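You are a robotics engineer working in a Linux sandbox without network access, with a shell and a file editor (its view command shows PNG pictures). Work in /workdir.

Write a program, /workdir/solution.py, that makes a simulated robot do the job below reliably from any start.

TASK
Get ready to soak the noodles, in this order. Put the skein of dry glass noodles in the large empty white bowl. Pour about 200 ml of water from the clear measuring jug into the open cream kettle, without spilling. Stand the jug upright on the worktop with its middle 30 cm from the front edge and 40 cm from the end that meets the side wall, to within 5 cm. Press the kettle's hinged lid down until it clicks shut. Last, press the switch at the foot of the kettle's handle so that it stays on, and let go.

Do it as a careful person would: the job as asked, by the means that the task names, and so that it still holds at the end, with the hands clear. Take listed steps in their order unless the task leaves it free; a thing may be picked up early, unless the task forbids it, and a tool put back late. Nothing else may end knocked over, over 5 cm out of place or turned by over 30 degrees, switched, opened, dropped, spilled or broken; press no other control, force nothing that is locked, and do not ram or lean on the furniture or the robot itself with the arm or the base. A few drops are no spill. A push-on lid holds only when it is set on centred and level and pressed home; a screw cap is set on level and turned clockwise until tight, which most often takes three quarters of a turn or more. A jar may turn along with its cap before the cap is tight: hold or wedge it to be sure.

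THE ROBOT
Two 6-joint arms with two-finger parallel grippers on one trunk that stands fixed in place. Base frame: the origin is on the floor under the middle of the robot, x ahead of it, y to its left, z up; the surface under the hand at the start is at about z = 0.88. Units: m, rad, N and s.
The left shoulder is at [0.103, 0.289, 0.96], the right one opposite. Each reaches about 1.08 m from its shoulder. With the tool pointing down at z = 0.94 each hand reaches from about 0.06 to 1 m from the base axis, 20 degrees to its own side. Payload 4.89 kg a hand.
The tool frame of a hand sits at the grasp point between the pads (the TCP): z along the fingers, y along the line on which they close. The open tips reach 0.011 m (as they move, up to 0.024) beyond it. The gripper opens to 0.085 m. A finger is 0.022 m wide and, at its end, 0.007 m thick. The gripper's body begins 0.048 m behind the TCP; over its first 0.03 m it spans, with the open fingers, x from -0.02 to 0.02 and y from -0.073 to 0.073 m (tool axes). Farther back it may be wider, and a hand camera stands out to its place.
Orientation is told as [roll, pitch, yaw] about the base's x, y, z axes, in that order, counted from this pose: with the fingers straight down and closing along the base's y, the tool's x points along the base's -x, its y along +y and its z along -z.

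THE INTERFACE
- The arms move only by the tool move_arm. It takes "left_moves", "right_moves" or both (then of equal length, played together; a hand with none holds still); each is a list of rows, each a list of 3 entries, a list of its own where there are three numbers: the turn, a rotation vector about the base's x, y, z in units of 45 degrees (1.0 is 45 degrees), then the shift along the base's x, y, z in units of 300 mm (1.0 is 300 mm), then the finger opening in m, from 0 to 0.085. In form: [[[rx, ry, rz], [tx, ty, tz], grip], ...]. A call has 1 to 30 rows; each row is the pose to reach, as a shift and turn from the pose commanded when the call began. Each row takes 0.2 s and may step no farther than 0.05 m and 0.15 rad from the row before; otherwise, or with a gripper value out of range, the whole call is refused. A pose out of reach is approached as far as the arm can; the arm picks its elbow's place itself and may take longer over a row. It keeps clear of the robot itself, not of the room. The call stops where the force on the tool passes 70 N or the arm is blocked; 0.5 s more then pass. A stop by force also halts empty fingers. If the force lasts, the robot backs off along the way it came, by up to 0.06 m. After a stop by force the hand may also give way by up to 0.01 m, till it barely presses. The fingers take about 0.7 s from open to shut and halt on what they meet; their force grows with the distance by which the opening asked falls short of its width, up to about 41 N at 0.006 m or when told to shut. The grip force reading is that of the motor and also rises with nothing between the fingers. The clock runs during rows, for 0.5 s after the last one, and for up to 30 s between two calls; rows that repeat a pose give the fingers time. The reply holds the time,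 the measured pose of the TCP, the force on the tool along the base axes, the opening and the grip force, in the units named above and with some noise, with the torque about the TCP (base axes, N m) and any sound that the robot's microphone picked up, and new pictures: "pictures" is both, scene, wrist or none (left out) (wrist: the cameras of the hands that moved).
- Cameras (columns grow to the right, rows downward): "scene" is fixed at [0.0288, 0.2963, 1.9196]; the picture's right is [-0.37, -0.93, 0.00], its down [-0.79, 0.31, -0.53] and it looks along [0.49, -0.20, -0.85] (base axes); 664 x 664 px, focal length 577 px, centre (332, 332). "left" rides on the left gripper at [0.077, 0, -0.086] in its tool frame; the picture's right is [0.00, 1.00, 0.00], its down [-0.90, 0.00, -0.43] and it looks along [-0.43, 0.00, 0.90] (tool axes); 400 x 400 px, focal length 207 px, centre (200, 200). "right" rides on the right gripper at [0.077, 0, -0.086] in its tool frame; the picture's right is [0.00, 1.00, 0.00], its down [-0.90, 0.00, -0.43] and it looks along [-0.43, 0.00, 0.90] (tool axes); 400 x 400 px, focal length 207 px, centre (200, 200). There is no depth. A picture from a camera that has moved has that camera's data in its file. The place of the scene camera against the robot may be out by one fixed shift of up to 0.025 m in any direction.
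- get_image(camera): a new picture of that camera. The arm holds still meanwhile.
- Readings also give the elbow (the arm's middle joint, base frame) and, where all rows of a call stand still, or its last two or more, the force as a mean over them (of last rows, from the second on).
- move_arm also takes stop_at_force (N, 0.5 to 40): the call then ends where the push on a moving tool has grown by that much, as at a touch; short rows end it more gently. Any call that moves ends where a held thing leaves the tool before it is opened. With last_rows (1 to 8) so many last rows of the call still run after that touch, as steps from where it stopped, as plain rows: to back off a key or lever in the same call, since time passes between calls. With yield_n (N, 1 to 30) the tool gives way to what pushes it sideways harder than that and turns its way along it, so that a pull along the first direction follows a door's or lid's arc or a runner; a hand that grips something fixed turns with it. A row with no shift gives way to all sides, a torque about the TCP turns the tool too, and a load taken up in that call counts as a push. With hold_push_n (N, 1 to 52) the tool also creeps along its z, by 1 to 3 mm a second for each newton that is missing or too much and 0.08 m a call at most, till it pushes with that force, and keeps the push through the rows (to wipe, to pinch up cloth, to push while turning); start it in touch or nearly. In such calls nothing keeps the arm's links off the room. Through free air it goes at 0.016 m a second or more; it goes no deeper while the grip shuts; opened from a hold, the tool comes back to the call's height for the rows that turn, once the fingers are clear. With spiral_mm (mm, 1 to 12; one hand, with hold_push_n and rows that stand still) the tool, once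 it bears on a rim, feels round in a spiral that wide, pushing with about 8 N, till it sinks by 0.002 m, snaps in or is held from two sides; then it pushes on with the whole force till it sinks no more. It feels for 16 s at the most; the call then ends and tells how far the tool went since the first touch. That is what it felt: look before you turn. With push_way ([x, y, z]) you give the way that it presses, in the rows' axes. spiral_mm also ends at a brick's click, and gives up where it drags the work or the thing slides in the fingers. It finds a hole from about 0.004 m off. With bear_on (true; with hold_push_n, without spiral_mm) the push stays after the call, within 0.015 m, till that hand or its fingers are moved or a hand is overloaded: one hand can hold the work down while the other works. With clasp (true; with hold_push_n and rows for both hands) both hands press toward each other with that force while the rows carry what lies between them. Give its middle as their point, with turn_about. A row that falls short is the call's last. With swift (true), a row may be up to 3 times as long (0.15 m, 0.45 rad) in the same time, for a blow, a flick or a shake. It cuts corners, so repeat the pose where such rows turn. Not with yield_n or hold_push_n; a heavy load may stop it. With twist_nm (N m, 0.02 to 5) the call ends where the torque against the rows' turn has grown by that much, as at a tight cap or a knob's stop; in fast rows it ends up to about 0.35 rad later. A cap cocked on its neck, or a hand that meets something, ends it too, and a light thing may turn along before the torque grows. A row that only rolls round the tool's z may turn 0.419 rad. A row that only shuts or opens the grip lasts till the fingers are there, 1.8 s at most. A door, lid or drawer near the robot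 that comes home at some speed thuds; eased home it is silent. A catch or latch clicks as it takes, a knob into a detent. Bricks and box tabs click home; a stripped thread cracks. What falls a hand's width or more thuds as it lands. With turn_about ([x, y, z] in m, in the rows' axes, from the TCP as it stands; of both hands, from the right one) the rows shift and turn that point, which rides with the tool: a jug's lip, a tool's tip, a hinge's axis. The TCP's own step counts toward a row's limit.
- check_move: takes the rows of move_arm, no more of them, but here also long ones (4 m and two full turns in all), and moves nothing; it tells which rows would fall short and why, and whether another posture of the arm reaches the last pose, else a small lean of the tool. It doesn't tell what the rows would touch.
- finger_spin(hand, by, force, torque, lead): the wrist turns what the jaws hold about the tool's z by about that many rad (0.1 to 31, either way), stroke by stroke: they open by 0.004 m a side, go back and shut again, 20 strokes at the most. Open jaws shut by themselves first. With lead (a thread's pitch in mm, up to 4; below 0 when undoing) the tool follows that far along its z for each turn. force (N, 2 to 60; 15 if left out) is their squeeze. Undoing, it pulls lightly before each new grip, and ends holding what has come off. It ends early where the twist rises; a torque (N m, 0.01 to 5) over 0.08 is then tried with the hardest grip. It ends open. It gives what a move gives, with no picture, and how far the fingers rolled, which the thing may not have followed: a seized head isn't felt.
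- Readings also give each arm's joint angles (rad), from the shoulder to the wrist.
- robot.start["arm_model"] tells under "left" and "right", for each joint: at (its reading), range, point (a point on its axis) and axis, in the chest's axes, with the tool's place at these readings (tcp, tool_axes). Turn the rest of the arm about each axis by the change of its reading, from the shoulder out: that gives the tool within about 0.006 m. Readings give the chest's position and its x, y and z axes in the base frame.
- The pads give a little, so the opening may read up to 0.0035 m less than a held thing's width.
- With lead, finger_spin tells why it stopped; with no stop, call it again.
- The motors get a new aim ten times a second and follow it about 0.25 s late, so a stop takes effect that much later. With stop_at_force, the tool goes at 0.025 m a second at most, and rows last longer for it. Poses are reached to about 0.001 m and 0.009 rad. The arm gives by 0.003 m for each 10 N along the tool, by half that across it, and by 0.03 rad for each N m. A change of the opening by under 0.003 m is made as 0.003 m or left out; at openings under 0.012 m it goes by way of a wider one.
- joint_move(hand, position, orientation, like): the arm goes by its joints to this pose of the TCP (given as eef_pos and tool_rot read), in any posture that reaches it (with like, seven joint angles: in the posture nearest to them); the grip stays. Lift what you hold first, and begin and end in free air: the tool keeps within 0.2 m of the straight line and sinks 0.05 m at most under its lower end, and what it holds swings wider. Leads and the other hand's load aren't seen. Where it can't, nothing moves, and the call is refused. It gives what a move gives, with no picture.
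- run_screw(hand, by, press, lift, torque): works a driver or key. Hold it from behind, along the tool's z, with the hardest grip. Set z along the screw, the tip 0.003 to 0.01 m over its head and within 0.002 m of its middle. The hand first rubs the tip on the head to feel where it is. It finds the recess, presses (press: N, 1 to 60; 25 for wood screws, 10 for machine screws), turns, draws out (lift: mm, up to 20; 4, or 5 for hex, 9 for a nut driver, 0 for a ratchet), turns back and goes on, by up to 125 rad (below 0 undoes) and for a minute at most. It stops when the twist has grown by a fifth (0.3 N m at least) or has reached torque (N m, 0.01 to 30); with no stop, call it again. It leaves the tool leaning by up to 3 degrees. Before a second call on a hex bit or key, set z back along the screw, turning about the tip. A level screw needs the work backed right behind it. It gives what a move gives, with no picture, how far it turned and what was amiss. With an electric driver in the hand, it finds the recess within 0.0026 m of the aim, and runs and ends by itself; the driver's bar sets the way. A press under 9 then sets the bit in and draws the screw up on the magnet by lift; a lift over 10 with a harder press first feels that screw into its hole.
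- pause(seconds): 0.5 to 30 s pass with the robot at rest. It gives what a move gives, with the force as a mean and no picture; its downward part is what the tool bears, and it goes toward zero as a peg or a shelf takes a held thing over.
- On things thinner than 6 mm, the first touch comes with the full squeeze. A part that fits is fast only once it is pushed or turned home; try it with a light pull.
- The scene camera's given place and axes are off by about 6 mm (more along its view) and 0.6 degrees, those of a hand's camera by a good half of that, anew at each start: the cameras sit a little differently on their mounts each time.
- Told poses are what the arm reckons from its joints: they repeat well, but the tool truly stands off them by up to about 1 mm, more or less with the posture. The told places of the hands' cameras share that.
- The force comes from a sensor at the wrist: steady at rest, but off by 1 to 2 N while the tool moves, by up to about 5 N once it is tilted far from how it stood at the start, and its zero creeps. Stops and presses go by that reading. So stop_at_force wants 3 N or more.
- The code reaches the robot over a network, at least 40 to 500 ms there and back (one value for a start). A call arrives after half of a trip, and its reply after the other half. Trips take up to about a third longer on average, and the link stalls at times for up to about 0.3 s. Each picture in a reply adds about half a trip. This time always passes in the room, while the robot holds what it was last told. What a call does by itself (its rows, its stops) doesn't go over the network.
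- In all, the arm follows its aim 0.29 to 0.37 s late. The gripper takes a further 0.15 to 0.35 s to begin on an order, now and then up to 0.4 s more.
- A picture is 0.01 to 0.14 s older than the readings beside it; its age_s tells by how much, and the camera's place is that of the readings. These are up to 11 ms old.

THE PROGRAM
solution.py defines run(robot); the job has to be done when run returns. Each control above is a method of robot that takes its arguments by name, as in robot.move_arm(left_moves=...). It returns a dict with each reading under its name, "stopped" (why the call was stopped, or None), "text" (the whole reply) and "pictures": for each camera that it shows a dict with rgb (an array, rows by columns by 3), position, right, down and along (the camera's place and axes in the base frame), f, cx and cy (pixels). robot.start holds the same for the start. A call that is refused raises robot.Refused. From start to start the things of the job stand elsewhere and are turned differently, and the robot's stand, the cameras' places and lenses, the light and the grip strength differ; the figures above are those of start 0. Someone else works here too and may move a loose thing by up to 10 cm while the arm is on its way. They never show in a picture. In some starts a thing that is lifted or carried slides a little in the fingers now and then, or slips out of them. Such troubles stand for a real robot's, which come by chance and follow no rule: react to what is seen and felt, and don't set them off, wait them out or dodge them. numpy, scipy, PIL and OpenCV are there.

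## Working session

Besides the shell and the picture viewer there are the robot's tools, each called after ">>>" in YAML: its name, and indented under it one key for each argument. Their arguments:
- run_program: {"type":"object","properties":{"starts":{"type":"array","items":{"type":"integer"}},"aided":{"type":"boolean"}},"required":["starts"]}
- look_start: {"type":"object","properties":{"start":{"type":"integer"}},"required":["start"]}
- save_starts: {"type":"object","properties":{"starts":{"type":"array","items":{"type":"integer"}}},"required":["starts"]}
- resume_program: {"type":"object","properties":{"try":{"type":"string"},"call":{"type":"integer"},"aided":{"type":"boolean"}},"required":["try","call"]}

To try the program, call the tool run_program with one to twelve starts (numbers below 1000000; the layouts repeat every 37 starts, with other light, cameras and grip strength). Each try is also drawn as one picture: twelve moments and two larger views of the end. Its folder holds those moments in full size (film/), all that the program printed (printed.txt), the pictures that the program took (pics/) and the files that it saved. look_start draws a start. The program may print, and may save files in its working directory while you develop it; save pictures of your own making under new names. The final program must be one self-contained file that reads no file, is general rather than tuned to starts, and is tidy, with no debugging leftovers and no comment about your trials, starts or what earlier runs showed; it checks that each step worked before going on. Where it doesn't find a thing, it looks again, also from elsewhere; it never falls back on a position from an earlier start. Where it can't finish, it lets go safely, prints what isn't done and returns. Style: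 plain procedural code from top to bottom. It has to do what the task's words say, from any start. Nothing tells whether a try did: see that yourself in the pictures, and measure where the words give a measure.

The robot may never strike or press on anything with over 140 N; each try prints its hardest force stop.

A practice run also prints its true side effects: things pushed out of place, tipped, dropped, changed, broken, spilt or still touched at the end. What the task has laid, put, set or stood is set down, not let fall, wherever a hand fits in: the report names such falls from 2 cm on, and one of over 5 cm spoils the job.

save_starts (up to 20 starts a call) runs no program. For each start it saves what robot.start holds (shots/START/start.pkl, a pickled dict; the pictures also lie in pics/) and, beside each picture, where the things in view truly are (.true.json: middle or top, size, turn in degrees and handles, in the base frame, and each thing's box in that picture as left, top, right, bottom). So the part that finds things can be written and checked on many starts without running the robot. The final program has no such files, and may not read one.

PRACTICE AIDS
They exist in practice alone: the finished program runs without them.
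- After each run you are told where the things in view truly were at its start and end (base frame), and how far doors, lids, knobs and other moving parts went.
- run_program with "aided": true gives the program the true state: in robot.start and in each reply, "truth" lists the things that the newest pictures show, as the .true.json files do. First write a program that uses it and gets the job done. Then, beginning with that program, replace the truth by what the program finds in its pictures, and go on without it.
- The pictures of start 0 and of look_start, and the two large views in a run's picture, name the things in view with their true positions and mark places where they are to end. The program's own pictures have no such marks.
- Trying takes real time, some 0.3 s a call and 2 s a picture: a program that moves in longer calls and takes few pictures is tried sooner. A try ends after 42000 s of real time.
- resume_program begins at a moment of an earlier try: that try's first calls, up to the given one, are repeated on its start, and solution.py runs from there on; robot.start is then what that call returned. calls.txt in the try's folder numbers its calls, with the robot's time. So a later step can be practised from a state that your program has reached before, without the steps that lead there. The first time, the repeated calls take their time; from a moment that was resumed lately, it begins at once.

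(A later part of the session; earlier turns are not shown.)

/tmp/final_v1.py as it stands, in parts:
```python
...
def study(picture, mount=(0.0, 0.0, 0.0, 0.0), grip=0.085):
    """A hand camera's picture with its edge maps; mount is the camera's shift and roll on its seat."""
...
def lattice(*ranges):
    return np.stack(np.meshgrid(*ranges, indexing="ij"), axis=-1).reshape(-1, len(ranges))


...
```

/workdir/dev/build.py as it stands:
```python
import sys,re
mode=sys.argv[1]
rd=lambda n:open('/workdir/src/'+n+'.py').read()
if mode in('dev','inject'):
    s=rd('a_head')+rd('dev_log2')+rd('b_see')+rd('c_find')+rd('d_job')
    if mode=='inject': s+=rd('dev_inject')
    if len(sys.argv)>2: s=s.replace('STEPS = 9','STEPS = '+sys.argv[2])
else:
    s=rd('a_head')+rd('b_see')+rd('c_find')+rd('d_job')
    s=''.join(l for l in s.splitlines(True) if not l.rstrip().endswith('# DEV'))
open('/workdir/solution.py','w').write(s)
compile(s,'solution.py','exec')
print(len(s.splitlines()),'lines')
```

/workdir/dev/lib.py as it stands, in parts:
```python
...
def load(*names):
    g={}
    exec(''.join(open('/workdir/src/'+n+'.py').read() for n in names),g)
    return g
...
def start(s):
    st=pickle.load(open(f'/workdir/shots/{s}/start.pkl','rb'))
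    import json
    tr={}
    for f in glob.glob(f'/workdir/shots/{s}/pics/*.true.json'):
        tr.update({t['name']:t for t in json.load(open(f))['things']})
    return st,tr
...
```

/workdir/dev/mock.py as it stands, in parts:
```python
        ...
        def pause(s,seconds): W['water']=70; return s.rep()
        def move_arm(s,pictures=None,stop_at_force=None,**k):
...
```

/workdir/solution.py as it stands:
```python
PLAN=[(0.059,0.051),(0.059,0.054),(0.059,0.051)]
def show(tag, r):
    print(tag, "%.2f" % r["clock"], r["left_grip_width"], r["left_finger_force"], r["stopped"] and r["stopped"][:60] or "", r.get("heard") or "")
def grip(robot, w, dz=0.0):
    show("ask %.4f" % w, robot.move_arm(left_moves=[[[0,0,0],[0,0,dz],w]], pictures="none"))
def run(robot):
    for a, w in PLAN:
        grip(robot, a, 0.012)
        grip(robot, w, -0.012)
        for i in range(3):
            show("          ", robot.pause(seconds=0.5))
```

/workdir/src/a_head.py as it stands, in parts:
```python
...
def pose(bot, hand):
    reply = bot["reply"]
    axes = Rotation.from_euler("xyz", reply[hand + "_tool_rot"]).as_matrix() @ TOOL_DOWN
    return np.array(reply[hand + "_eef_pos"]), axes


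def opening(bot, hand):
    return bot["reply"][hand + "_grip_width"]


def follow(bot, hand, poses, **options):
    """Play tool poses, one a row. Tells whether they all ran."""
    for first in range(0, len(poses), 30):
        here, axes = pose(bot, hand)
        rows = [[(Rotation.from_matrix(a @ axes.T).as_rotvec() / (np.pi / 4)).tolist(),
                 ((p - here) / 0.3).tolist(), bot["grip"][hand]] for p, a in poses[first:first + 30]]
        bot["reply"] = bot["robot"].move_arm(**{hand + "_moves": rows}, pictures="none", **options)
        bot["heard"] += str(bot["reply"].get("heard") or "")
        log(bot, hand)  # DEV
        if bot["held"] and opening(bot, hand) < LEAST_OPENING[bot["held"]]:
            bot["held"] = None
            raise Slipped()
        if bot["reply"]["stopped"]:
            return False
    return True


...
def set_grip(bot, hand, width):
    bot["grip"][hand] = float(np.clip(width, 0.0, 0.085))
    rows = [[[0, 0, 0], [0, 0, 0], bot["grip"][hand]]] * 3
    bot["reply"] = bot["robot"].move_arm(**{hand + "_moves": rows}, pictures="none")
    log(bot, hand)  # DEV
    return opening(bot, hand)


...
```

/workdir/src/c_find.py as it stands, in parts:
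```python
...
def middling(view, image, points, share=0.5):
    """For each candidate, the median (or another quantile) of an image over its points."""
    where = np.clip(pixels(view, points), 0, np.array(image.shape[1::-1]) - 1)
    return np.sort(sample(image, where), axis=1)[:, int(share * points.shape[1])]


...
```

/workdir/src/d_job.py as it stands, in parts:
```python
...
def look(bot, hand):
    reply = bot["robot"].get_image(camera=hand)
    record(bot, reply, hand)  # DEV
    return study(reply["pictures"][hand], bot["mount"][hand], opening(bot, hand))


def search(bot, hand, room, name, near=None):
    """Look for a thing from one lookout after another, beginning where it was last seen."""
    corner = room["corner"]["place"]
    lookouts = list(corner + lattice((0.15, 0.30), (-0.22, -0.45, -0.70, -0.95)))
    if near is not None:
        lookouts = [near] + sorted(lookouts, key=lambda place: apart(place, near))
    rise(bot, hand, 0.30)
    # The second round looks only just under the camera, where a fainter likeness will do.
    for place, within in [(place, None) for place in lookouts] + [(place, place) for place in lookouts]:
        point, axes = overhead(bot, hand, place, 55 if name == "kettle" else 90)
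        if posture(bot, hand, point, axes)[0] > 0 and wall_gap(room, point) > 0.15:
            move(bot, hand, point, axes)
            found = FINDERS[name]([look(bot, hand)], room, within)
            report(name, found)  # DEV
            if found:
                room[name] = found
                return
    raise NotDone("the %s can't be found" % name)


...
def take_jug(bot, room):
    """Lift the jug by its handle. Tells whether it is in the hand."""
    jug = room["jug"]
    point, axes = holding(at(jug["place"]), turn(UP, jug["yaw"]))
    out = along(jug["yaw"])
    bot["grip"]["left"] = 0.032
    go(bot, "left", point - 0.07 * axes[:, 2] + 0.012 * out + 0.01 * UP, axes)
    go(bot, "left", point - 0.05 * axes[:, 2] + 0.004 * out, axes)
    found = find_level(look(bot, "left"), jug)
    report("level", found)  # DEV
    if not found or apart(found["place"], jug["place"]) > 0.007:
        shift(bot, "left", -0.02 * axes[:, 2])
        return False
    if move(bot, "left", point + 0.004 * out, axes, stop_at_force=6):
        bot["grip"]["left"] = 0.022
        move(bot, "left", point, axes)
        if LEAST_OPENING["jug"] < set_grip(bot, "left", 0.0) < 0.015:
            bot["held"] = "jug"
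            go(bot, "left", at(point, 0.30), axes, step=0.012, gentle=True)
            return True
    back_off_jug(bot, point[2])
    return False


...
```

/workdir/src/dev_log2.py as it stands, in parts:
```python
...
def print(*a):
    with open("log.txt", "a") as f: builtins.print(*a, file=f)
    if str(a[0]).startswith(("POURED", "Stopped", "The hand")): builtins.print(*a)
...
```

>>> resume_program:
  try: "020_start74001"
  call: 10

```text
start 74001: the program ran to its end; ended at 46 s after 15 calls; force stops 0; side effects: dry noodles is still touched; picture: runs/031_start74001/film.png
truly, at the start (base frame, m): skein of dry glass noodles middle [0.592, 0.178, 0.895], turned -15.0 degrees; soaking bowl middle [0.445, -0.26, 0.922], turned 169.0 degrees; measuring jug middle [0.328, 0.042, 0.952], turned -136.0 degrees; kettle middle [0.925, 0.317, 0.994], turned -70.0 degrees; worktop left of the sink top [0.45, -0.1, 0.88], turned -90.0 degrees; kettle lid middle [0.933, 0.297, 1.152], turned to 82.0 degrees (shut 0.0, open 82.0); kettle switch middle [0.842, 0.262, 0.918], turned to 0.0 degrees (shut 0.0, open 14.0)
truly, at the end (base frame, m): skein of dry glass noodles middle [0.592, 0.177, 0.895], turned -15.0 degrees; soaking bowl middle [0.445, -0.26, 0.922], turned 169.0 degrees; measuring jug middle [0.328, 0.042, 0.952], turned -136.0 degrees; kettle middle [0.925, 0.317, 0.994], turned -70.0 degrees; kettle lid middle [0.933, 0.297, 1.152], turned to 82.0 degrees (shut 0.0, open 82.0); dish cloth middle [0.691, 0.376, 0.896], its own corners [[0.66, 0.407, 0.881], [0.62, 0.327, 0.882], [0.762, 0.317, 0.881], [0.788, 0.493, 0.892]], 30% lying open; induction plate heat dial middle [0.689, -0.13, 0.917], turned to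 210.0 degrees (shut 210.0, open 0.0); induction plate middle [0.865, -0.05, 0.912], turned -90.0 degrees; kettle base middle [0.914, 0.347, 0.891], turned -70.0 degrees; saucepan middle [0.813, -0.092, 1.012], turned -150.0 degrees
truly, parts that move: kettle lid turns from 0 (shut) to 82 (open) degrees: 82 at the start, 82 to 82 on the way, 82 at the end; kettle switch turns from 0 (shut) to 14 (open) degrees: 0 at the start, 0 to 0 on the way, 0 at the end; induction plate heat dial turns from 210 (shut) to 0 (open) degrees: 210 at the start, 210 to 210 on the way, 210 at the end
ask 0.0590 27.60 0.0592 0.0  
ask 0.0510 29.10 0.0536 6.1  
           30.30 0.052 3.6  
           31.40 0.052 2.9  
           32.60 0.052 3.4  
ask 0.0590 34.10 0.0595 0.2  
ask 0.0540 35.70 0.0544 0.0  
           36.90 0.0544 0.1  
           38.00 0.0544 0.1  
           39.20 0.0544 0.1  
ask 0.0590 40.80 0.0595 0.1  
ask 0.0510 42.40 0.0515 5.1  
           43.50 0.0515 5.7  
           44.60 0.0515 4.9  
           45.80 0.0515 5.2
```

```bash
cd /workdir; cat > /tmp/probe.py <<'E'
def show(tag, r, h):
    print(tag, "%.2f" % r["clock"], r[h + "_grip_width"], r[h + "_finger_force"], r[h + "_force"], r["stopped"] and r["stopped"][:60] or "", r.get("heard") or "")
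def grip(robot, h, w, dz=0.0):
    show("ask %.4f" % w, robot.move_arm(**{h + "_moves": [[[0,0,0],[0,0,dz],w]]}, pictures="none"), h)
def run(robot):
    h = min(("left", "right"), key=lambda h: robot.start[h + "_eef_pos"][2])
    for a, w in PLAN:
        grip(robot, h, a, 0.012)
        grip(robot, h, w, -0.012)
        for i in range(2):
            show("          ", robot.pause(seconds=0.5), h)
E
(echo "PLAN=[(0.059,w) for w in (0.055,0.054,0.053,0.052,0.051,0.050,0.049,0.053)]"; cat /tmp/probe.py) > solution.py
```

```text
(no output)
```

>>> resume_program:
  try: "016_start126"
  call: 15

```text
start 126: the program ran to its end; ended at 82 s after 32 calls; force stops 0; side effects: dry noodles is still touched; picture: runs/032_start126/film.png
truly, at the start (base frame, m): skein of dry glass noodles middle [0.354, 0.248, 0.895], turned -100.0 degrees; soaking bowl middle [0.358, -0.366, 0.922], turned 74.0 degrees; measuring jug middle [0.354, 0.065, 0.952], turned -33.0 degrees; kettle middle [0.925, 0.317, 0.994], turned -70.0 degrees; worktop left of the sink top [0.45, -0.1, 0.88], turned -90.0 degrees; kettle lid middle [0.933, 0.297, 1.152], turned to 82.0 degrees (shut 0.0, open 82.0); kettle switch middle [0.842, 0.262, 0.918], turned to 0.0 degrees (shut 0.0, open 14.0)
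truly, at the end (base frame, m): skein of dry glass noodles middle [0.354, 0.248, 0.895], turned -100.0 degrees; soaking bowl middle [0.362, -0.369, 0.922], turned 79.0 degrees; measuring jug middle [0.354, 0.065, 0.952], turned -33.0 degrees; kettle middle [0.925, 0.317, 0.994], turned -70.0 degrees; worktop left of the sink top [0.45, -0.1, 0.88], turned -90.0 degrees; kettle lid middle [0.933, 0.297, 1.152], turned to 82.0 degrees (shut 0.0, open 82.0); kettle switch middle [0.842, 0.262, 0.918], turned to 0.0 degrees (shut 0.0, open 14.0); dish cloth middle [0.691, 0.376, 0.896], its own corners [[0.66, 0.407, 0.881], [0.62, 0.327, 0.882], [0.762, 0.317, 0.881], [0.788, 0.493, 0.892]], 30% lying open
truly, parts that move: kettle lid turns from 0 (shut) to 82 (open) degrees: 82 at the start, 82 to 82 on the way, 82 at the end; kettle switch turns from 0 (shut) to 14 (open) degrees: 0 at the start, 0 to 0 on the way, 0 at the end
ask 0.0590 40.00 0.0592 0.0 [-0.6, 0.5, 0.0]  
ask 0.0550 41.50 0.0557 1.0 [-0.2, 0.5, 0.5]  
           42.70 0.0557 1.0 [-0.3, 0.2, 0.1]  
           43.90 0.0557 0.6 [-0.2, 0.6, 0.3]  
ask 0.0590 45.50 0.0595 0.1 [-0.2, 0.4, -0.6]  
ask 0.0540 47.00 0.0547 0.0 [-0.4, 0.5, 0.1]  
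           48.20 0.0547 1.4 [-0.2, 0.5, -0.4]  
           49.40 0.0547 1.3 [-0.3, 0.4, -0.4]  
ask 0.0590 51.00 0.0595 0.1 [-0.3, 0.0, -0.3]  
ask 0.0530 52.50 0.0509 25.6 [-0.4, -0.3, 2.2]  
           53.70 0.0547 0.1 [-0.7, 0.1, -0.2]  
           54.90 0.0547 0.0 [-0.4, 0.3, -0.1]  
ask 0.0590 56.50 0.0589 0.0 [-0.8, 0.1, -0.4]  
ask 0.0520 58.00 0.0531 4.0 [-0.6, 0.2, 0.7]  
           59.20 0.0531 3.9 [-0.4, 0.2, 0.6]  
           60.40 0.0531 4.1 [-0.3, 0.2, 0.7]  
ask 0.0590 61.90 0.0589 0.1 [-0.2, 0.4, -0.4]  
ask 0.0510 63.50 0.0528 6.7 [-0.9, -0.5, 4.5]  
           64.70 0.0528 6.8 [-0.8, -0.7, 4.2]  
           65.90 0.0528 6.1 [-0.5, -0.4, 4.3]  
ask 0.0590 67.40 0.0592 0.1 [-0.3, 0.6, -0.6]  
ask 0.0500 69.00 0.0525 9.1 [-0.8, -0.1, 3.5]  
           70.20 0.0525 9.7 [-1.1, -0.2, 2.8]  
           71.40 0.0525 9.8 [-1.0, 0.2, 3.1]  
ask 0.0590 72.90 0.0595 0.0 [-0.5, 0.3, -0.3]  
ask 0.0490 74.50 0.0515 14.9 [0.0, 0.1, 2.0]  
           75.70 0.0518 13.0 [-1.8, -0.4, 3.4]  
           76.90 0.0518 13.4 [-0.2, -0.1, 2.0]  
ask 0.0590 78.40 0.0589 0.0 [-0.5, 0.3, -0.6]  
ask 0.0530 80.00 0.0538 2.2 [-0.5, 0.6, -0.2]  
           81.20 0.0538 2.6 [-0.5, 0.5, -0.3]  
           82.40 0.0538 2.4 [-0.8, 0.4, 0.0]
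```

>>> resume_program:
  try: "016_start112"
  call: 10

```text
start 112: the program ran to its end; ended at 71 s after 32 calls; force stops 0; side effects: dry noodles is still touched; picture: runs/033_start112/film.png
truly, at the start (base frame, m): skein of dry glass noodles middle [0.592, 0.178, 0.895], turned -15.0 degrees; soaking bowl middle [0.445, -0.26, 0.922], turned 169.0 degrees; measuring jug middle [0.328, 0.042, 0.952], turned -136.0 degrees; kettle middle [0.925, 0.317, 0.994], turned -70.0 degrees; worktop left of the sink top [0.45, -0.1, 0.88], turned -90.0 degrees; kettle lid middle [0.933, 0.297, 1.152], turned to 82.0 degrees (shut 0.0, open 82.0); kettle switch middle [0.842, 0.262, 0.918], turned to 0.0 degrees (shut 0.0, open 14.0)
truly, at the end (base frame, m): skein of dry glass noodles middle [0.591, 0.177, 0.895], turned -14.0 degrees; soaking bowl middle [0.445, -0.26, 0.922], turned 169.0 degrees; measuring jug middle [0.328, 0.042, 0.952], turned -136.0 degrees; kettle middle [0.925, 0.317, 0.994], turned -70.0 degrees; kettle lid middle [0.933, 0.297, 1.152], turned to 82.0 degrees (shut 0.0, open 82.0); kettle switch middle [0.842, 0.262, 0.918], turned to 0.0 degrees (shut 0.0, open 14.0); dish cloth middle [0.691, 0.376, 0.896], its own corners [[0.66, 0.407, 0.881], [0.62, 0.327, 0.882], [0.762, 0.317, 0.881], [0.788, 0.493, 0.892]], 30% lying open; induction plate heat dial middle [0.689, -0.13, 0.917], turned to 210.0 degrees (shut 210.0, open 0.0); induction plate middle [0.865, -0.05, 0.912], turned -90.0 degrees; kettle base middle [0.914, 0.347, 0.891], turned -70.0 degrees; saucepan middle [0.813, -0.092, 1.012], turned -150.0 degrees
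truly, parts that move: kettle lid turns from 0 (shut) to 82 (open) degrees: 82 at the start, 82 to 82 on the way, 82 at the end; kettle switch turns from 0 (shut) to 14 (open) degrees: 0 at the start, 0 to 0 on the way, 0 at the end; induction plate heat dial turns from 210 (shut) to 0 (open) degrees: 210 at the start, 210 to 210 on the way, 210 at the end
ask 0.0590 27.40 0.0592 0.1 [0.1, 0.1, -0.5]  
ask 0.0550 29.10 0.0556 0.5 [-0.1, 0.5, 0.1]  
           30.20 0.0556 0.5 [0.0, 0.4, -0.2]  
           31.50 0.0556 0.8 [-0.1, 0.3, -0.2]  
ask 0.0590 33.10 0.0596 0.1 [-0.1, 0.5, -0.8]  
ask 0.0540 34.70 0.0573 0.0 [0.2, 0.3, -0.3]  
           35.90 0.0552 2.0 [0.0, 0.5, -0.3]  
           37.00 0.0552 1.5 [-0.2, 0.3, -0.5]  
ask 0.0590 38.70 0.0588 0.1 [0.3, 0.1, -0.2]  
ask 0.0530 40.30 0.0547 2.9 [0.0, 0.3, 2.5]  
           41.50 0.0547 3.7 [0.1, 0.3, 2.5]  
           42.70 0.0547 3.4 [0.0, 0.2, 2.3]  
ask 0.0590 44.30 0.0596 0.2 [0.0, 0.6, -0.8]  
ask 0.0520 45.90 0.0547 3.6 [0.1, -0.1, 2.2]  
           47.10 0.0547 4.0 [0.5, -0.2, 2.0]  
           48.20 0.0547 4.0 [0.3, 0.0, 2.1]  
ask 0.0590 49.90 0.0592 0.0 [0.0, 0.0, -0.7]  
ask 0.0510 51.50 0.0545 5.4 [0.4, 0.6, 0.5]  
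           52.60 0.0545 5.4 [0.3, 0.7, 0.6]  
           53.80 0.0545 5.4 [0.3, 0.4, 0.7]  
ask 0.0590 55.40 0.0588 0.0 [-0.1, 0.2, -0.6]  
ask 0.0500 57.10 0.054 7.6 [0.3, 0.0, 2.0]  
           58.20 0.054 7.9 [0.6, -0.1, 1.9]  
           59.40 0.054 7.7 [0.3, 0.9, 2.7]  
ask 0.0590 61.00 0.0592 0.0 [0.1, -0.2, -0.5]  
ask 0.0490 62.60 0.0536 10.0 [-1.0, 0.2, 4.5]  
           63.80 0.0536 10.6 [-1.1, 0.6, 4.7]  
           65.00 0.0536 9.7 [-0.7, 0.1, 4.2]  
ask 0.0590 66.60 0.0588 0.1 [0.1, -0.1, -0.7]  
ask 0.0530 68.20 0.0547 3.4 [0.0, 0.0, 2.4]  
           69.40 0.0547 3.7 [-0.2, 0.0, 2.3]  
           70.60 0.0547 4.1 [-0.2, 0.1, 2.4]
```

```bash
cd /workdir; ls dev/final_v1.py; cat > /tmp/probe2.py <<'E'
def fmt(r, h):
    return "%.4f/%4.1f%s" % (r[h + "_grip_width"], r[h + "_finger_force"], "!" if r["stopped"] else " ")
def grip(robot, h, w, dz=0.0):
    return fmt(robot.move_arm(**{h + "_moves": [[[0,0,0],[0,0,dz],w]]}, pictures="none"), h)
def run(robot):
    h = min(("left", "right"), key=lambda h: robot.start[h + "_eef_pos"][2])
    for a, w in PLAN:
        out = [grip(robot, h, a, 0.012), grip(robot, h, w, -0.012)]
        out += [fmt(robot.pause(seconds=0.5), h) for i in range(2)]
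        print("%.4f>%.4f" % (a, w), *out)
E
(echo "PLAN=[(0.060,0.053)]*12+[(0.076,0.053)]*12"; cat /tmp/probe2.py) > solution.py
```

```text
dev/final_v1.py
```

>>> resume_program:
  try: "020_start74001"
  call: 10

```text
start 74001: the program ran to its end; ended at 156 s after 96 calls; force stops 0; side effects: dry noodles is still touched; picture: runs/034_start74001/film.png
truly, at the start (base frame, m): skein of dry glass noodles middle [0.592, 0.178, 0.895], turned -15.0 degrees; soaking bowl middle [0.445, -0.26, 0.922], turned 169.0 degrees; measuring jug middle [0.328, 0.042, 0.952], turned -136.0 degrees; kettle middle [0.925, 0.317, 0.994], turned -70.0 degrees; worktop left of the sink top [0.45, -0.1, 0.88], turned -90.0 degrees; kettle lid middle [0.933, 0.297, 1.152], turned to 82.0 degrees (shut 0.0, open 82.0); kettle switch middle [0.842, 0.262, 0.918], turned to 0.0 degrees (shut 0.0, open 14.0)
truly, at the end (base frame, m): skein of dry glass noodles middle [0.589, 0.178, 0.895], turned -14.0 degrees; soaking bowl middle [0.445, -0.26, 0.922], turned 169.0 degrees; measuring jug middle [0.328, 0.042, 0.952], turned -136.0 degrees; kettle middle [0.925, 0.317, 0.994], turned -70.0 degrees; kettle lid middle [0.933, 0.297, 1.152], turned to 82.0 degrees (shut 0.0, open 82.0); dish cloth middle [0.691, 0.376, 0.896], its own corners [[0.66, 0.407, 0.881], [0.62, 0.327, 0.882], [0.762, 0.317, 0.881], [0.788, 0.493, 0.892]], 30% lying open; induction plate heat dial middle [0.689, -0.13, 0.917], turned to 210.0 degrees (shut 210.0, open 0.0); induction plate middle [0.865, -0.05, 0.912], turned -90.0 degrees; kettle base middle [0.914, 0.347, 0.891], turned -70.0 degrees; saucepan middle [0.813, -0.092, 1.012], turned -150.0 degrees
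truly, parts that move: kettle lid turns from 0 (shut) to 82 (open) degrees: 82 at the start, 82 to 82 on the way, 82 at the end; kettle switch turns from 0 (shut) to 14 (open) degrees: 0 at the start, 0 to 0 on the way, 0 at the end; induction plate heat dial turns from 210 (shut) to 0 (open) degrees: 210 at the start, 210 to 210 on the way, 210 at the end
0.0600>0.0530 0.0605/ 0.0  0.0541/ 6.2  0.0541/ 6.4  0.0541/ 5.9 
0.0600>0.0530 0.0605/ 0.1  0.0541/ 5.6  0.0541/ 5.6  0.0541/ 5.7 
0.0600>0.0530 0.0605/ 0.0  0.0541/ 4.7  0.0541/ 4.9  0.0541/ 5.1 
0.0600>0.0530 0.0608/ 0.1  0.0544/ 4.3  0.0544/ 4.7  0.0544/ 4.7 
0.0600>0.0530 0.0600/ 0.0  0.0544/ 4.0  0.0544/ 4.2  0.0544/ 4.1 
0.0600>0.0530 0.0600/ 0.0  0.0544/ 4.0  0.0544/ 4.3  0.0544/ 4.3 
0.0600>0.0530 0.0600/ 0.1  0.0544/ 4.3  0.0544/ 4.5  0.0544/ 4.2 
0.0600>0.0530 0.0600/ 0.0  0.0544/ 3.7  0.0544/ 4.0  0.0544/ 4.6 
0.0600>0.0530 0.0600/ 0.1  0.0544/ 4.4  0.0544/ 5.2  0.0544/ 4.6 
0.0600>0.0530 0.0600/ 0.1  0.0544/ 4.0  0.0544/ 4.5  0.0544/ 3.6 
0.0600>0.0530 0.0600/ 0.0  0.0544/ 4.4  0.0544/ 3.7  0.0544/ 3.5 
0.0600>0.0530 0.0600/ 0.1  0.0544/ 4.1  0.0544/ 4.2  0.0544/ 4.2 
0.0760>0.0530 0.0760/ 0.0  0.0544/ 3.8  0.0544/ 3.3  0.0544/ 3.6 
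0.0760>0.0530 0.0760/ 0.1  0.0544/ 3.8  0.0544/ 4.0  0.0544/ 4.5 
0.0760>0.0530 0.0760/ 0.1  0.0544/ 4.9  0.0544/ 4.3  0.0544/ 4.5 
0.0760>0.0530 0.0760/ 0.0  0.0544/ 4.6  0.0544/ 4.4  0.0544/ 4.8 
0.0760>0.0530 0.0760/ 0.2  0.0544/ 3.9  0.0544/ 4.0  0.0544/ 4.5 
0.0760>0.0530 0.0760/ 0.1  0.0544/ 3.6  0.0544/ 4.1  0.0544/ 4.0 
0.0760>0.0530 0.0760/ 0.0  0.0544/ 4.0  0.0544/ 4.3  0.0544/ 4.2 
0.0760>0.0530 0.0760/ 0.1  0.0544/ 4.2  0.0544/ 4.0  0.0544/ 4.6 
0.0760>0.0530 0.0760/ 0.1  0.0544/ 3.6  0.0544/ 3.7  0.0544/ 3.5 
0.0760>0.0530 0.0760/ 0.1  0.0544/ 4.2  0.0544/ 3.4  0.0544/ 3.8 
0.0760>0.0530 0.0760/ 0.1  0.0544/ 4.1  0.0544/ 3.9  0.0544/ 4.0 
0.0760>0.0530 0.0760/ 0.0  0.0544/ 4.1  0.0544/ 3.9  0.0544/ 3.9
```

>>> resume_program:
  try: "016_start126"
  call: 15

```text
start 126: the program ran to its end; ended at 171 s after 96 calls; force stops 0; side effects: dry noodles is still touched; picture: runs/035_start126/film.png
truly, at the start (base frame, m): skein of dry glass noodles middle [0.354, 0.248, 0.895], turned -100.0 degrees; soaking bowl middle [0.358, -0.366, 0.922], turned 74.0 degrees; measuring jug middle [0.354, 0.065, 0.952], turned -33.0 degrees; kettle middle [0.925, 0.317, 0.994], turned -70.0 degrees; worktop left of the sink top [0.45, -0.1, 0.88], turned -90.0 degrees; kettle lid middle [0.933, 0.297, 1.152], turned to 82.0 degrees (shut 0.0, open 82.0); kettle switch middle [0.842, 0.262, 0.918], turned to 0.0 degrees (shut 0.0, open 14.0)
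truly, at the end (base frame, m): skein of dry glass noodles middle [0.354, 0.249, 0.895], turned -104.0 degrees; soaking bowl middle [0.362, -0.369, 0.922], turned 79.0 degrees; measuring jug middle [0.354, 0.065, 0.952], turned -33.0 degrees; kettle middle [0.925, 0.317, 0.994], turned -70.0 degrees; worktop left of the sink top [0.45, -0.1, 0.88], turned -90.0 degrees; kettle lid middle [0.933, 0.297, 1.152], turned to 82.0 degrees (shut 0.0, open 82.0); kettle switch middle [0.842, 0.262, 0.918], turned to 0.0 degrees (shut 0.0, open 14.0); dish cloth middle [0.691, 0.376, 0.896], its own corners [[0.66, 0.407, 0.881], [0.62, 0.327, 0.882], [0.762, 0.317, 0.881], [0.788, 0.493, 0.892]], 30% lying open
truly, parts that move: kettle lid turns from 0 (shut) to 82 (open) degrees: 82 at the start, 82 to 82 on the way, 82 at the end; kettle switch turns from 0 (shut) to 14 (open) degrees: 0 at the start, 0 to 0 on the way, 0 at the end
0.0600>0.0530 0.0602/ 0.0  0.0512/25.5  0.0538/ 4.6  0.0538/ 3.5 
0.0600>0.0530 0.0602/ 0.1  0.0541/ 3.2  0.0541/ 2.8  0.0541/ 2.6 
0.0600>0.0530 0.0608/ 0.0  0.0509/25.2  0.0538/ 2.0  0.0538/ 2.2 
0.0600>0.0530 0.0605/ 0.1  0.0547/ 1.7! 0.0541/ 1.8  0.0541/ 1.8 
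0.0600>0.0530 0.0608/ 0.0  0.0509/25.0  0.0541/ 1.6  0.0541/ 0.8 
0.0600>0.0530 0.0602/ 0.1  0.0538/ 2.4  0.0538/ 2.5  0.0538/ 2.3 
0.0600>0.0530 0.0605/ 0.0  0.0541/ 1.5  0.0541/ 1.5  0.0541/ 1.6 
0.0600>0.0530 0.0602/ 0.1  0.0538/ 2.3  0.0538/ 2.1  0.0538/ 2.3 
0.0600>0.0530 0.0605/ 0.0  0.0541/ 1.2  0.0541/ 1.3  0.0541/ 1.3 
0.0600>0.0530 0.0595/ 0.0  0.0538/ 2.1  0.0538/ 2.1  0.0538/ 1.9 
0.0600>0.0530 0.0605/ 0.1  0.0528/ 5.0  0.0528/ 4.3  0.0528/ 5.4 
0.0600>0.0530 0.0605/ 0.1  0.0528/ 5.5  0.0528/ 5.2  0.0528/ 5.0 
0.0760>0.0530 0.0765/ 0.2  0.0541/ 1.6  0.0541/ 1.2  0.0541/ 1.1 
0.0760>0.0530 0.0762/ 0.0  0.0538/ 2.5  0.0538/ 2.0  0.0538/ 2.4 
0.0760>0.0530 0.0765/ 0.1  0.0541/ 1.6  0.0541/ 1.8  0.0541/ 1.3 
0.0760>0.0530 0.0768/ 0.1  0.0538/ 2.6  0.0538/ 2.6  0.0538/ 2.5 
0.0760>0.0530 0.0765/ 0.0  0.0541/ 1.2  0.0541/ 1.4  0.0541/ 1.6 
0.0760>0.0530 0.0768/ 0.1  0.0538/ 2.4  0.0538/ 2.5  0.0538/ 2.9 
0.0760>0.0530 0.0765/ 0.1  0.0541/ 1.1  0.0541/ 1.4  0.0541/ 0.8 
0.0760>0.0530 0.0768/ 0.0  0.0541/ 1.0  0.0541/ 0.2  0.0541/ 0.6 
0.0760>0.0530 0.0762/ 0.0  0.0538/ 1.8  0.0538/ 1.8  0.0538/ 2.1 
0.0760>0.0530 0.0765/ 0.0  0.0541/ 0.9  0.0541/ 1.1  0.0541/ 1.0 
0.0760>0.0530 0.0768/ 0.2  0.0538/ 1.6  0.0538/ 2.4  0.0538/ 1.8 
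0.0760>0.0530 0.0765/ 0.0  0.0538/ 1.0  0.0538/ 1.9  0.0538/ 1.6
```

```bash
cd /workdir; cat > dev/t30.py <<'E'
import sys,glob,pickle,numpy as np,cv2,importlib.util
from scipy.spatial.transform import Rotation
spec=importlib.util.spec_from_file_location('s','/workdir/dev/final_v1.py'); s=importlib.util.module_from_spec(spec); spec.loader.exec_module(s)
res={}
for f in sorted(glob.glob('/workdir/runs/01[4-7]_*/v*.pkl'))+sorted(glob.glob('/workdir/runs/021_*/v*.pkl')):
    tag=f.split('/')[-1][4:-4]
    if not tag.startswith(('close_bowl','close_skein','skein_is','close_jug000','search','start')): continue
    d=pickle.load(open(f,'rb')); pic=dict(d['pic'],rgb=cv2.imread(f[:-4]+'.png')[...,::-1]); h=d['camera']
    bot={'reply':d['read']}
    point,axes=s.pose(bot,h)
    view=s.study(pic,np.zeros(4),s.opening(bot,h))
    out=[]
    for xs,q in (((-0.015,0.025),0.25),((-0.015,0.025),0.1),((0.0,0.035),0.2)):
        gap=point+s.lattice(np.linspace(*xs,9),(-0.018,-0.013,0.013,0.018),[-0.004])@axes.T
        out.append(float(s.middling(view,view['rough'],gap[None],q)[0]))
    res.setdefault(tag,[]).append((out,f[14:],s.opening(bot,h)))
for t,v in res.items():
    a=np.array([x[0] for x in v]); print(t,len(v),'min',a.min(0).round(2),'med',np.median(a,0).round(2),'max',a.max(0).round(2))
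    if 'bowl1' in t or 'bowl0' in t: print('    ',[(np.round(x[0],2).tolist(),x[1],x[2]) for x in sorted(v)[:2]])
    else: print('    ',[(np.round(x[0],2).tolist(),x[1]) for x in sorted(v)[-2:]])
E
python dev/t30.py; grep -n "LEAST_OPENING\|SKEIN_GRIP" -B2 -A3 src/a_head.py; sed -n 245,312p src/d_job.py; sed -n 230,245p src/c_find.py
```

```text
start 66 min [0.15 0.09 0.1 ] med [0.71 0.29 0.38] max [2.77 1.6  1.87]
     [([2.73, 1.27, 0.68], '017_start134/v02_start.pkl'), ([2.77, 0.65, 0.7], '015_start86/v02_start.pkl')]
close_jug000 150 min [0.17 0.12 0.16] med [1.   0.62 0.93] max [2.57 2.07 2.29]
     [([2.25, 1.94, 1.41], '015_start83/v03_close_jug000.pkl'), ([2.57, 1.0, 2.29], '016_start119/v03_close_jug000.pkl')]
close_skein190 49 min [0.07 0.03 0.07] med [0.25 0.13 0.19] max [1.89 1.34 1.78]
     [([1.7, 0.69, 1.73], '017_start136/v04_close_skein190.pkl'), ([1.89, 1.34, 1.78], '014_start35/v05_close_skein190.pkl')]
close_skein095 41 min [0.06 0.05 0.07] med [0.33 0.18 0.39] max [1.91 1.19 1.29]
     [([1.46, 0.86, 1.22], '016_start112/v05_close_skein095.pkl'), ([1.91, 1.19, 1.29], '014_start35/v06_close_skein095.pkl')]
close_bowl160 46 min [2.05 1.57 1.84] med [3.   2.98 3.  ] max [3. 3. 3.]
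     [([2.05, 1.57, 1.84], '016_start3/v07_close_bowl160.pkl', 0.0536), ([2.71, 2.03, 2.66], '015_start102/v07_close_bowl160.pkl', 0.0533)]
close_bowl090 40 min [1.97 1.73 1.99] med [3. 3. 3.] max [3. 3. 3.]
     [([1.97, 1.73, 1.99], '016_start3/v08_close_bowl090.pkl', 0.0536), ([2.93, 2.25, 2.2], '016_start119/v07_close_bowl090.pkl', 0.0536)]
skein_is_in_bowl 34 min [0.13 0.03 0.04] med [0.39 0.19 0.39] max [1.39 0.97 1.19]
     [([1.36, 0.97, 1.19], '017_start126/v11_skein_is_in_bowl.pkl'), ([1.39, 0.03, 0.04], '017_start126/v18_skein_is_in_bowl.pkl')]
search_bowl 10 min [3. 3. 3.] med [3. 3. 3.] max [3. 3. 3.]
     [([3.0, 3.0, 3.0], '014_start9/v11_search_bowl.pkl'), ([3.0, 3.0, 3.0], '014_start9/v14_search_bowl.pkl')]
search_skein 8 min [0.21 0.12 0.2 ] med [0.51 0.26 0.37] max [1.57 0.75 0.85]
     [([1.52, 0.39, 0.62], '014_start35/v03_search_skein.pkl'), ([1.57, 0.58, 0.63], '015_start100/v03_search_skein.pkl')]
search_jug 4 min [0.41 0.27 0.36] med [0.93 0.37 0.43] max [1.48 0.55 0.51]
     [([1.44, 0.55, 0.45], '017_start126/v03_search_jug.pkl'), ([1.48, 0.46, 0.51], '016_start126/v03_search_jug.pkl')]
close_bowl083 1 min [3. 3. 3.] med [3. 3. 3.] max [3. 3. 3.]
     [([3.0, 3.0, 3.0], '021_start74001/v07_close_bowl083.pkl', 0.0525)]
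44-FINGERTIP = 0.024
45-# The skein is brittle, so the fingers only shut a little under its width.
46:SKEIN_GRIP = 0.051
47:LEAST_OPENING = {"skein": 0.0522, "jug": 0.005}
48-SHOULDER_HEIGHT, ARM_LENGTH, ARM_OFFSET, WRIST_LINK, HAND_LENGTH = 0.96, 0.817, 0.133, 0.100, 0.242
49-WRIST_TURN, WRIST_FOLD, WRIST_NEAREST = 168.0, 64.0, 0.225
50-# Balls (x, y, z, radius in the tool frame) that hold the hand, its camera and its wrist.
--
144-        bot["heard"] += str(bot["reply"].get("heard") or "")
145-        log(bot, hand)  # DEV
146:        if bot["held"] and opening(bot, hand) < LEAST_OPENING[bot["held"]]:
147-            bot["held"] = None
148-            raise Slipped()
149-        if bot["reply"]["stopped"]:


# ---------------------------------------------------------------- the skein

def take_skein(bot, hand, room):
    """Lift the skein. Tells whether it is in the hand."""
    bot["grip"][hand] = 0.085
    point, axes = close_in(bot, hand, room, "skein", lambda: plan_pick(bot, hand, room), [0.19, 0.095])
    bot["grip"][hand] = 0.076
    move(bot, hand, point - 0.05 * axes[:, 2], axes, stop_at_force=6)
    move(bot, hand, point, axes, stop_at_force=6)
    if pose(bot, hand)[0][2] < point[2] + 0.005 and set_grip(bot, hand, SKEIN_GRIP) > LEAST_OPENING["skein"]:
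        bot["held"], bot["taken with"] = "skein", axes
    else:
        set_grip(bot, hand, 0.076)
    go(bot, hand, point - 0.19 * axes[:, 2], axes, step=0.02)
    return bot["held"] is not None


def lay_skein(bot, hand, room):
    """Lower the skein until it bears on the bowl, and let go."""
    for _ in range(4):
        point, axes = close_in(bot, hand, room, "bowl", lambda: plan_drop(bot, hand, room), [0.16, 0.083])
        arrived = move(bot, hand, point, axes, stop_at_force=4)
        if not arrived and pose(bot, hand)[0][2] > point[2] + 0.016:
            move(bot, hand, point, axes, stop_at_force=4)
        if bot["reply"]["stopped"] and pose(bot, hand)[0][2] < point[2] + 0.04:
            bot["held"] = None
            set_grip(bot, hand, 0.068)
            return
        rise(bot, hand, 0.20)
    raise NotDone("the skein doesn't come to rest in the bowl")


def skein_is_in_bowl(bot, hand, room):
    rise(bot, hand, 0.20)
    view = look(bot, hand)
    room["bowl"] = find_bowl([view], room, room["bowl"]["place"]) or room["bowl"]
    inside = bowl_holds_skein(view, room["bowl"])  # DEV
    print("in bowl", inside, FITS["inbowl"])  # DEV
    return bowl_holds_skein(view, room["bowl"])


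def noodles_into_bowl(bot, room):
    for _ in range(5):
        hand = min(("left", "right"), key=lambda one: max(
            apart(arm_base(bot, one), room[name]["place"]) for name in ("skein", "bowl")))
        park(bot, "right" if hand == "left" else "left")
        bot["hand"] = hand
        try:
            if not take_skein(bot, hand, room):
                continue
            lay_skein(bot, hand, room)
            last_held = room["bowl"]["place"]
        except Slipped:
            last_held = pose(bot, hand)[0][:2]
            rise(bot, hand, 0.30)
            go(bot, hand, *overhead(bot, hand, room["bowl"]["place"]))
        if skein_is_in_bowl(bot, hand, room):
            park(bot, "right")
            bot["hand"] = "left"
            return
        bot["grip"][hand] = 0.085
        search(bot, hand, room, "skein", last_held)
    raise NotDone("the skein can't be got into the bowl")


# ---------------------------------------------------------------- the jug
    return 1e6 * np.pi * (radii[1] ** 3 - radii[0] ** 3) / (3 * JUG_TAPER)


def level_of(water):
    levels = np.linspace(JUG_FLOOR, JUG_HEIGHT, 30)
    return float(np.interp(water, [millilitres(level) for level in levels], levels))


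def bowl_holds_skein(view, bowl):
    """Whether the middle of the bowl shows the skein's strands rather than smooth china."""
    middle = np.concatenate([ring(radius, 0.05, 24)[:, 0] for radius in np.arange(0.006, 0.05, 0.004)])
    rough = sample(view["rough"], pixels(view, set_out(middle, [np.append(bowl["place"], 0)])))
    FITS["inbowl"] = np.mean(rough > 1.0), np.mean(rough)  # DEV
    return np.mean(rough) > 1.45
```

```bash
cd /workdir; python - <<'E'
def sub(f,a,b):
    s=open(f).read(); assert s.count(a)==1,(f,a,s.count(a)); open(f,'w').write(s.replace(a,b))
sub('src/a_head.py','''# The skein is brittle, so the fingers only shut a little under its width.
SKEIN_GRIP = 0.051
LEAST_OPENING = {"skein": 0.0522, "jug": 0.005}
''','''# The skein is brittle, so the fingers only shut a little under its width: openings, and forces in N.
SKEIN_GRIPS = (0.053, 0.052, 0.051, 0.050)
FIRM_GRIP, NO_GRIP = 2.0, 0.5
EMPTY_OPENING = 0.005
''')
sub('src/a_head.py','''        if bot["held"] and opening(bot, hand) < LEAST_OPENING[bot["held"]]:
''','''        if bot["held"] and not still_held(bot, hand):
''')
sub('src/a_head.py','''def follow(bot, hand, poses, **options):''','''def grip_force(bot, hand):
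    return bot["reply"][hand + "_finger_force"]


def follow(bot, hand, poses, **options):''')
sub('src/d_job.py','''LEAST_OPENING["jug"] <''','''EMPTY_OPENING <''')
sub('src/d_job.py','''def search(bot, hand, room, name, near=None):''','''def still_held(bot, hand):
    """Whether the thing is still in the hand. The skein gives, so it is told by force or else by its strands."""
    if bot["held"] == "jug":
        return opening(bot, hand) > EMPTY_OPENING
    if grip_force(bot, hand) > NO_GRIP:
        return True
    point, axes = pose(bot, hand)
    between = point + lattice(np.linspace(-0.015, 0.025, 9), (-0.018, -0.013, 0.013, 0.018), [-0.004]) @ axes.T
    view = look(bot, hand)
    return middling(view, view["rough"], between[None], 0.1)[0] > 1.5


def search(bot, hand, room, name, near=None):''')
sub('src/d_job.py','''def take_skein(bot, hand, room):''','''def pinch_skein(bot, hand):
    """Shut on the skein no harder than it takes to hold it. Tells whether the grip is firm."""
    for width in SKEIN_GRIPS:
        # The fingers don't make small changes, so each grip starts from a wider opening.
        set_grip(bot, hand, width + 0.007)
        set_grip(bot, hand, width)
        # The squeeze can overshoot and fall slack before it settles.
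        forces = []
        for seconds in (1.0, 0.5):
            bot["reply"] = bot["robot"].pause(seconds=seconds)
            log(bot, hand)  # DEV
            forces.append(grip_force(bot, hand))
        if min(forces) > FIRM_GRIP:
            return True
    return False


def take_skein(bot, hand, room):''')
sub('src/d_job.py','''set_grip(bot, hand, SKEIN_GRIP) > LEAST_OPENING["skein"]:''','''pinch_skein(bot, hand):''')
sub('src/dev_inject.py','SKEIN_GRIP','SKEIN_GRIPS[0]')
E
grep -c "left the tool" runs/01[4-7]_*/log.txt | grep -v ":0"; python dev/build.py dev 2
cat > dev/skein.sh <<'E'
for f in runs/$1_*/log.txt; do echo -n "$(dirname $f | sed s/.*_//) "; awk '/STEP skein/{s=1} /STEP water/{s=0} s&&/ w /{for(i=1;i<=NF;i++) if($i=="w" && $(i+1)<0.064) printf "%s/%s%s ", substr($(i+1),4), $(i+2), ($0~/left the tool/?"!":"")} /pic.*still_held/{printf "[look] "}' $f; echo; done
E
```

```text
1239 lines
```

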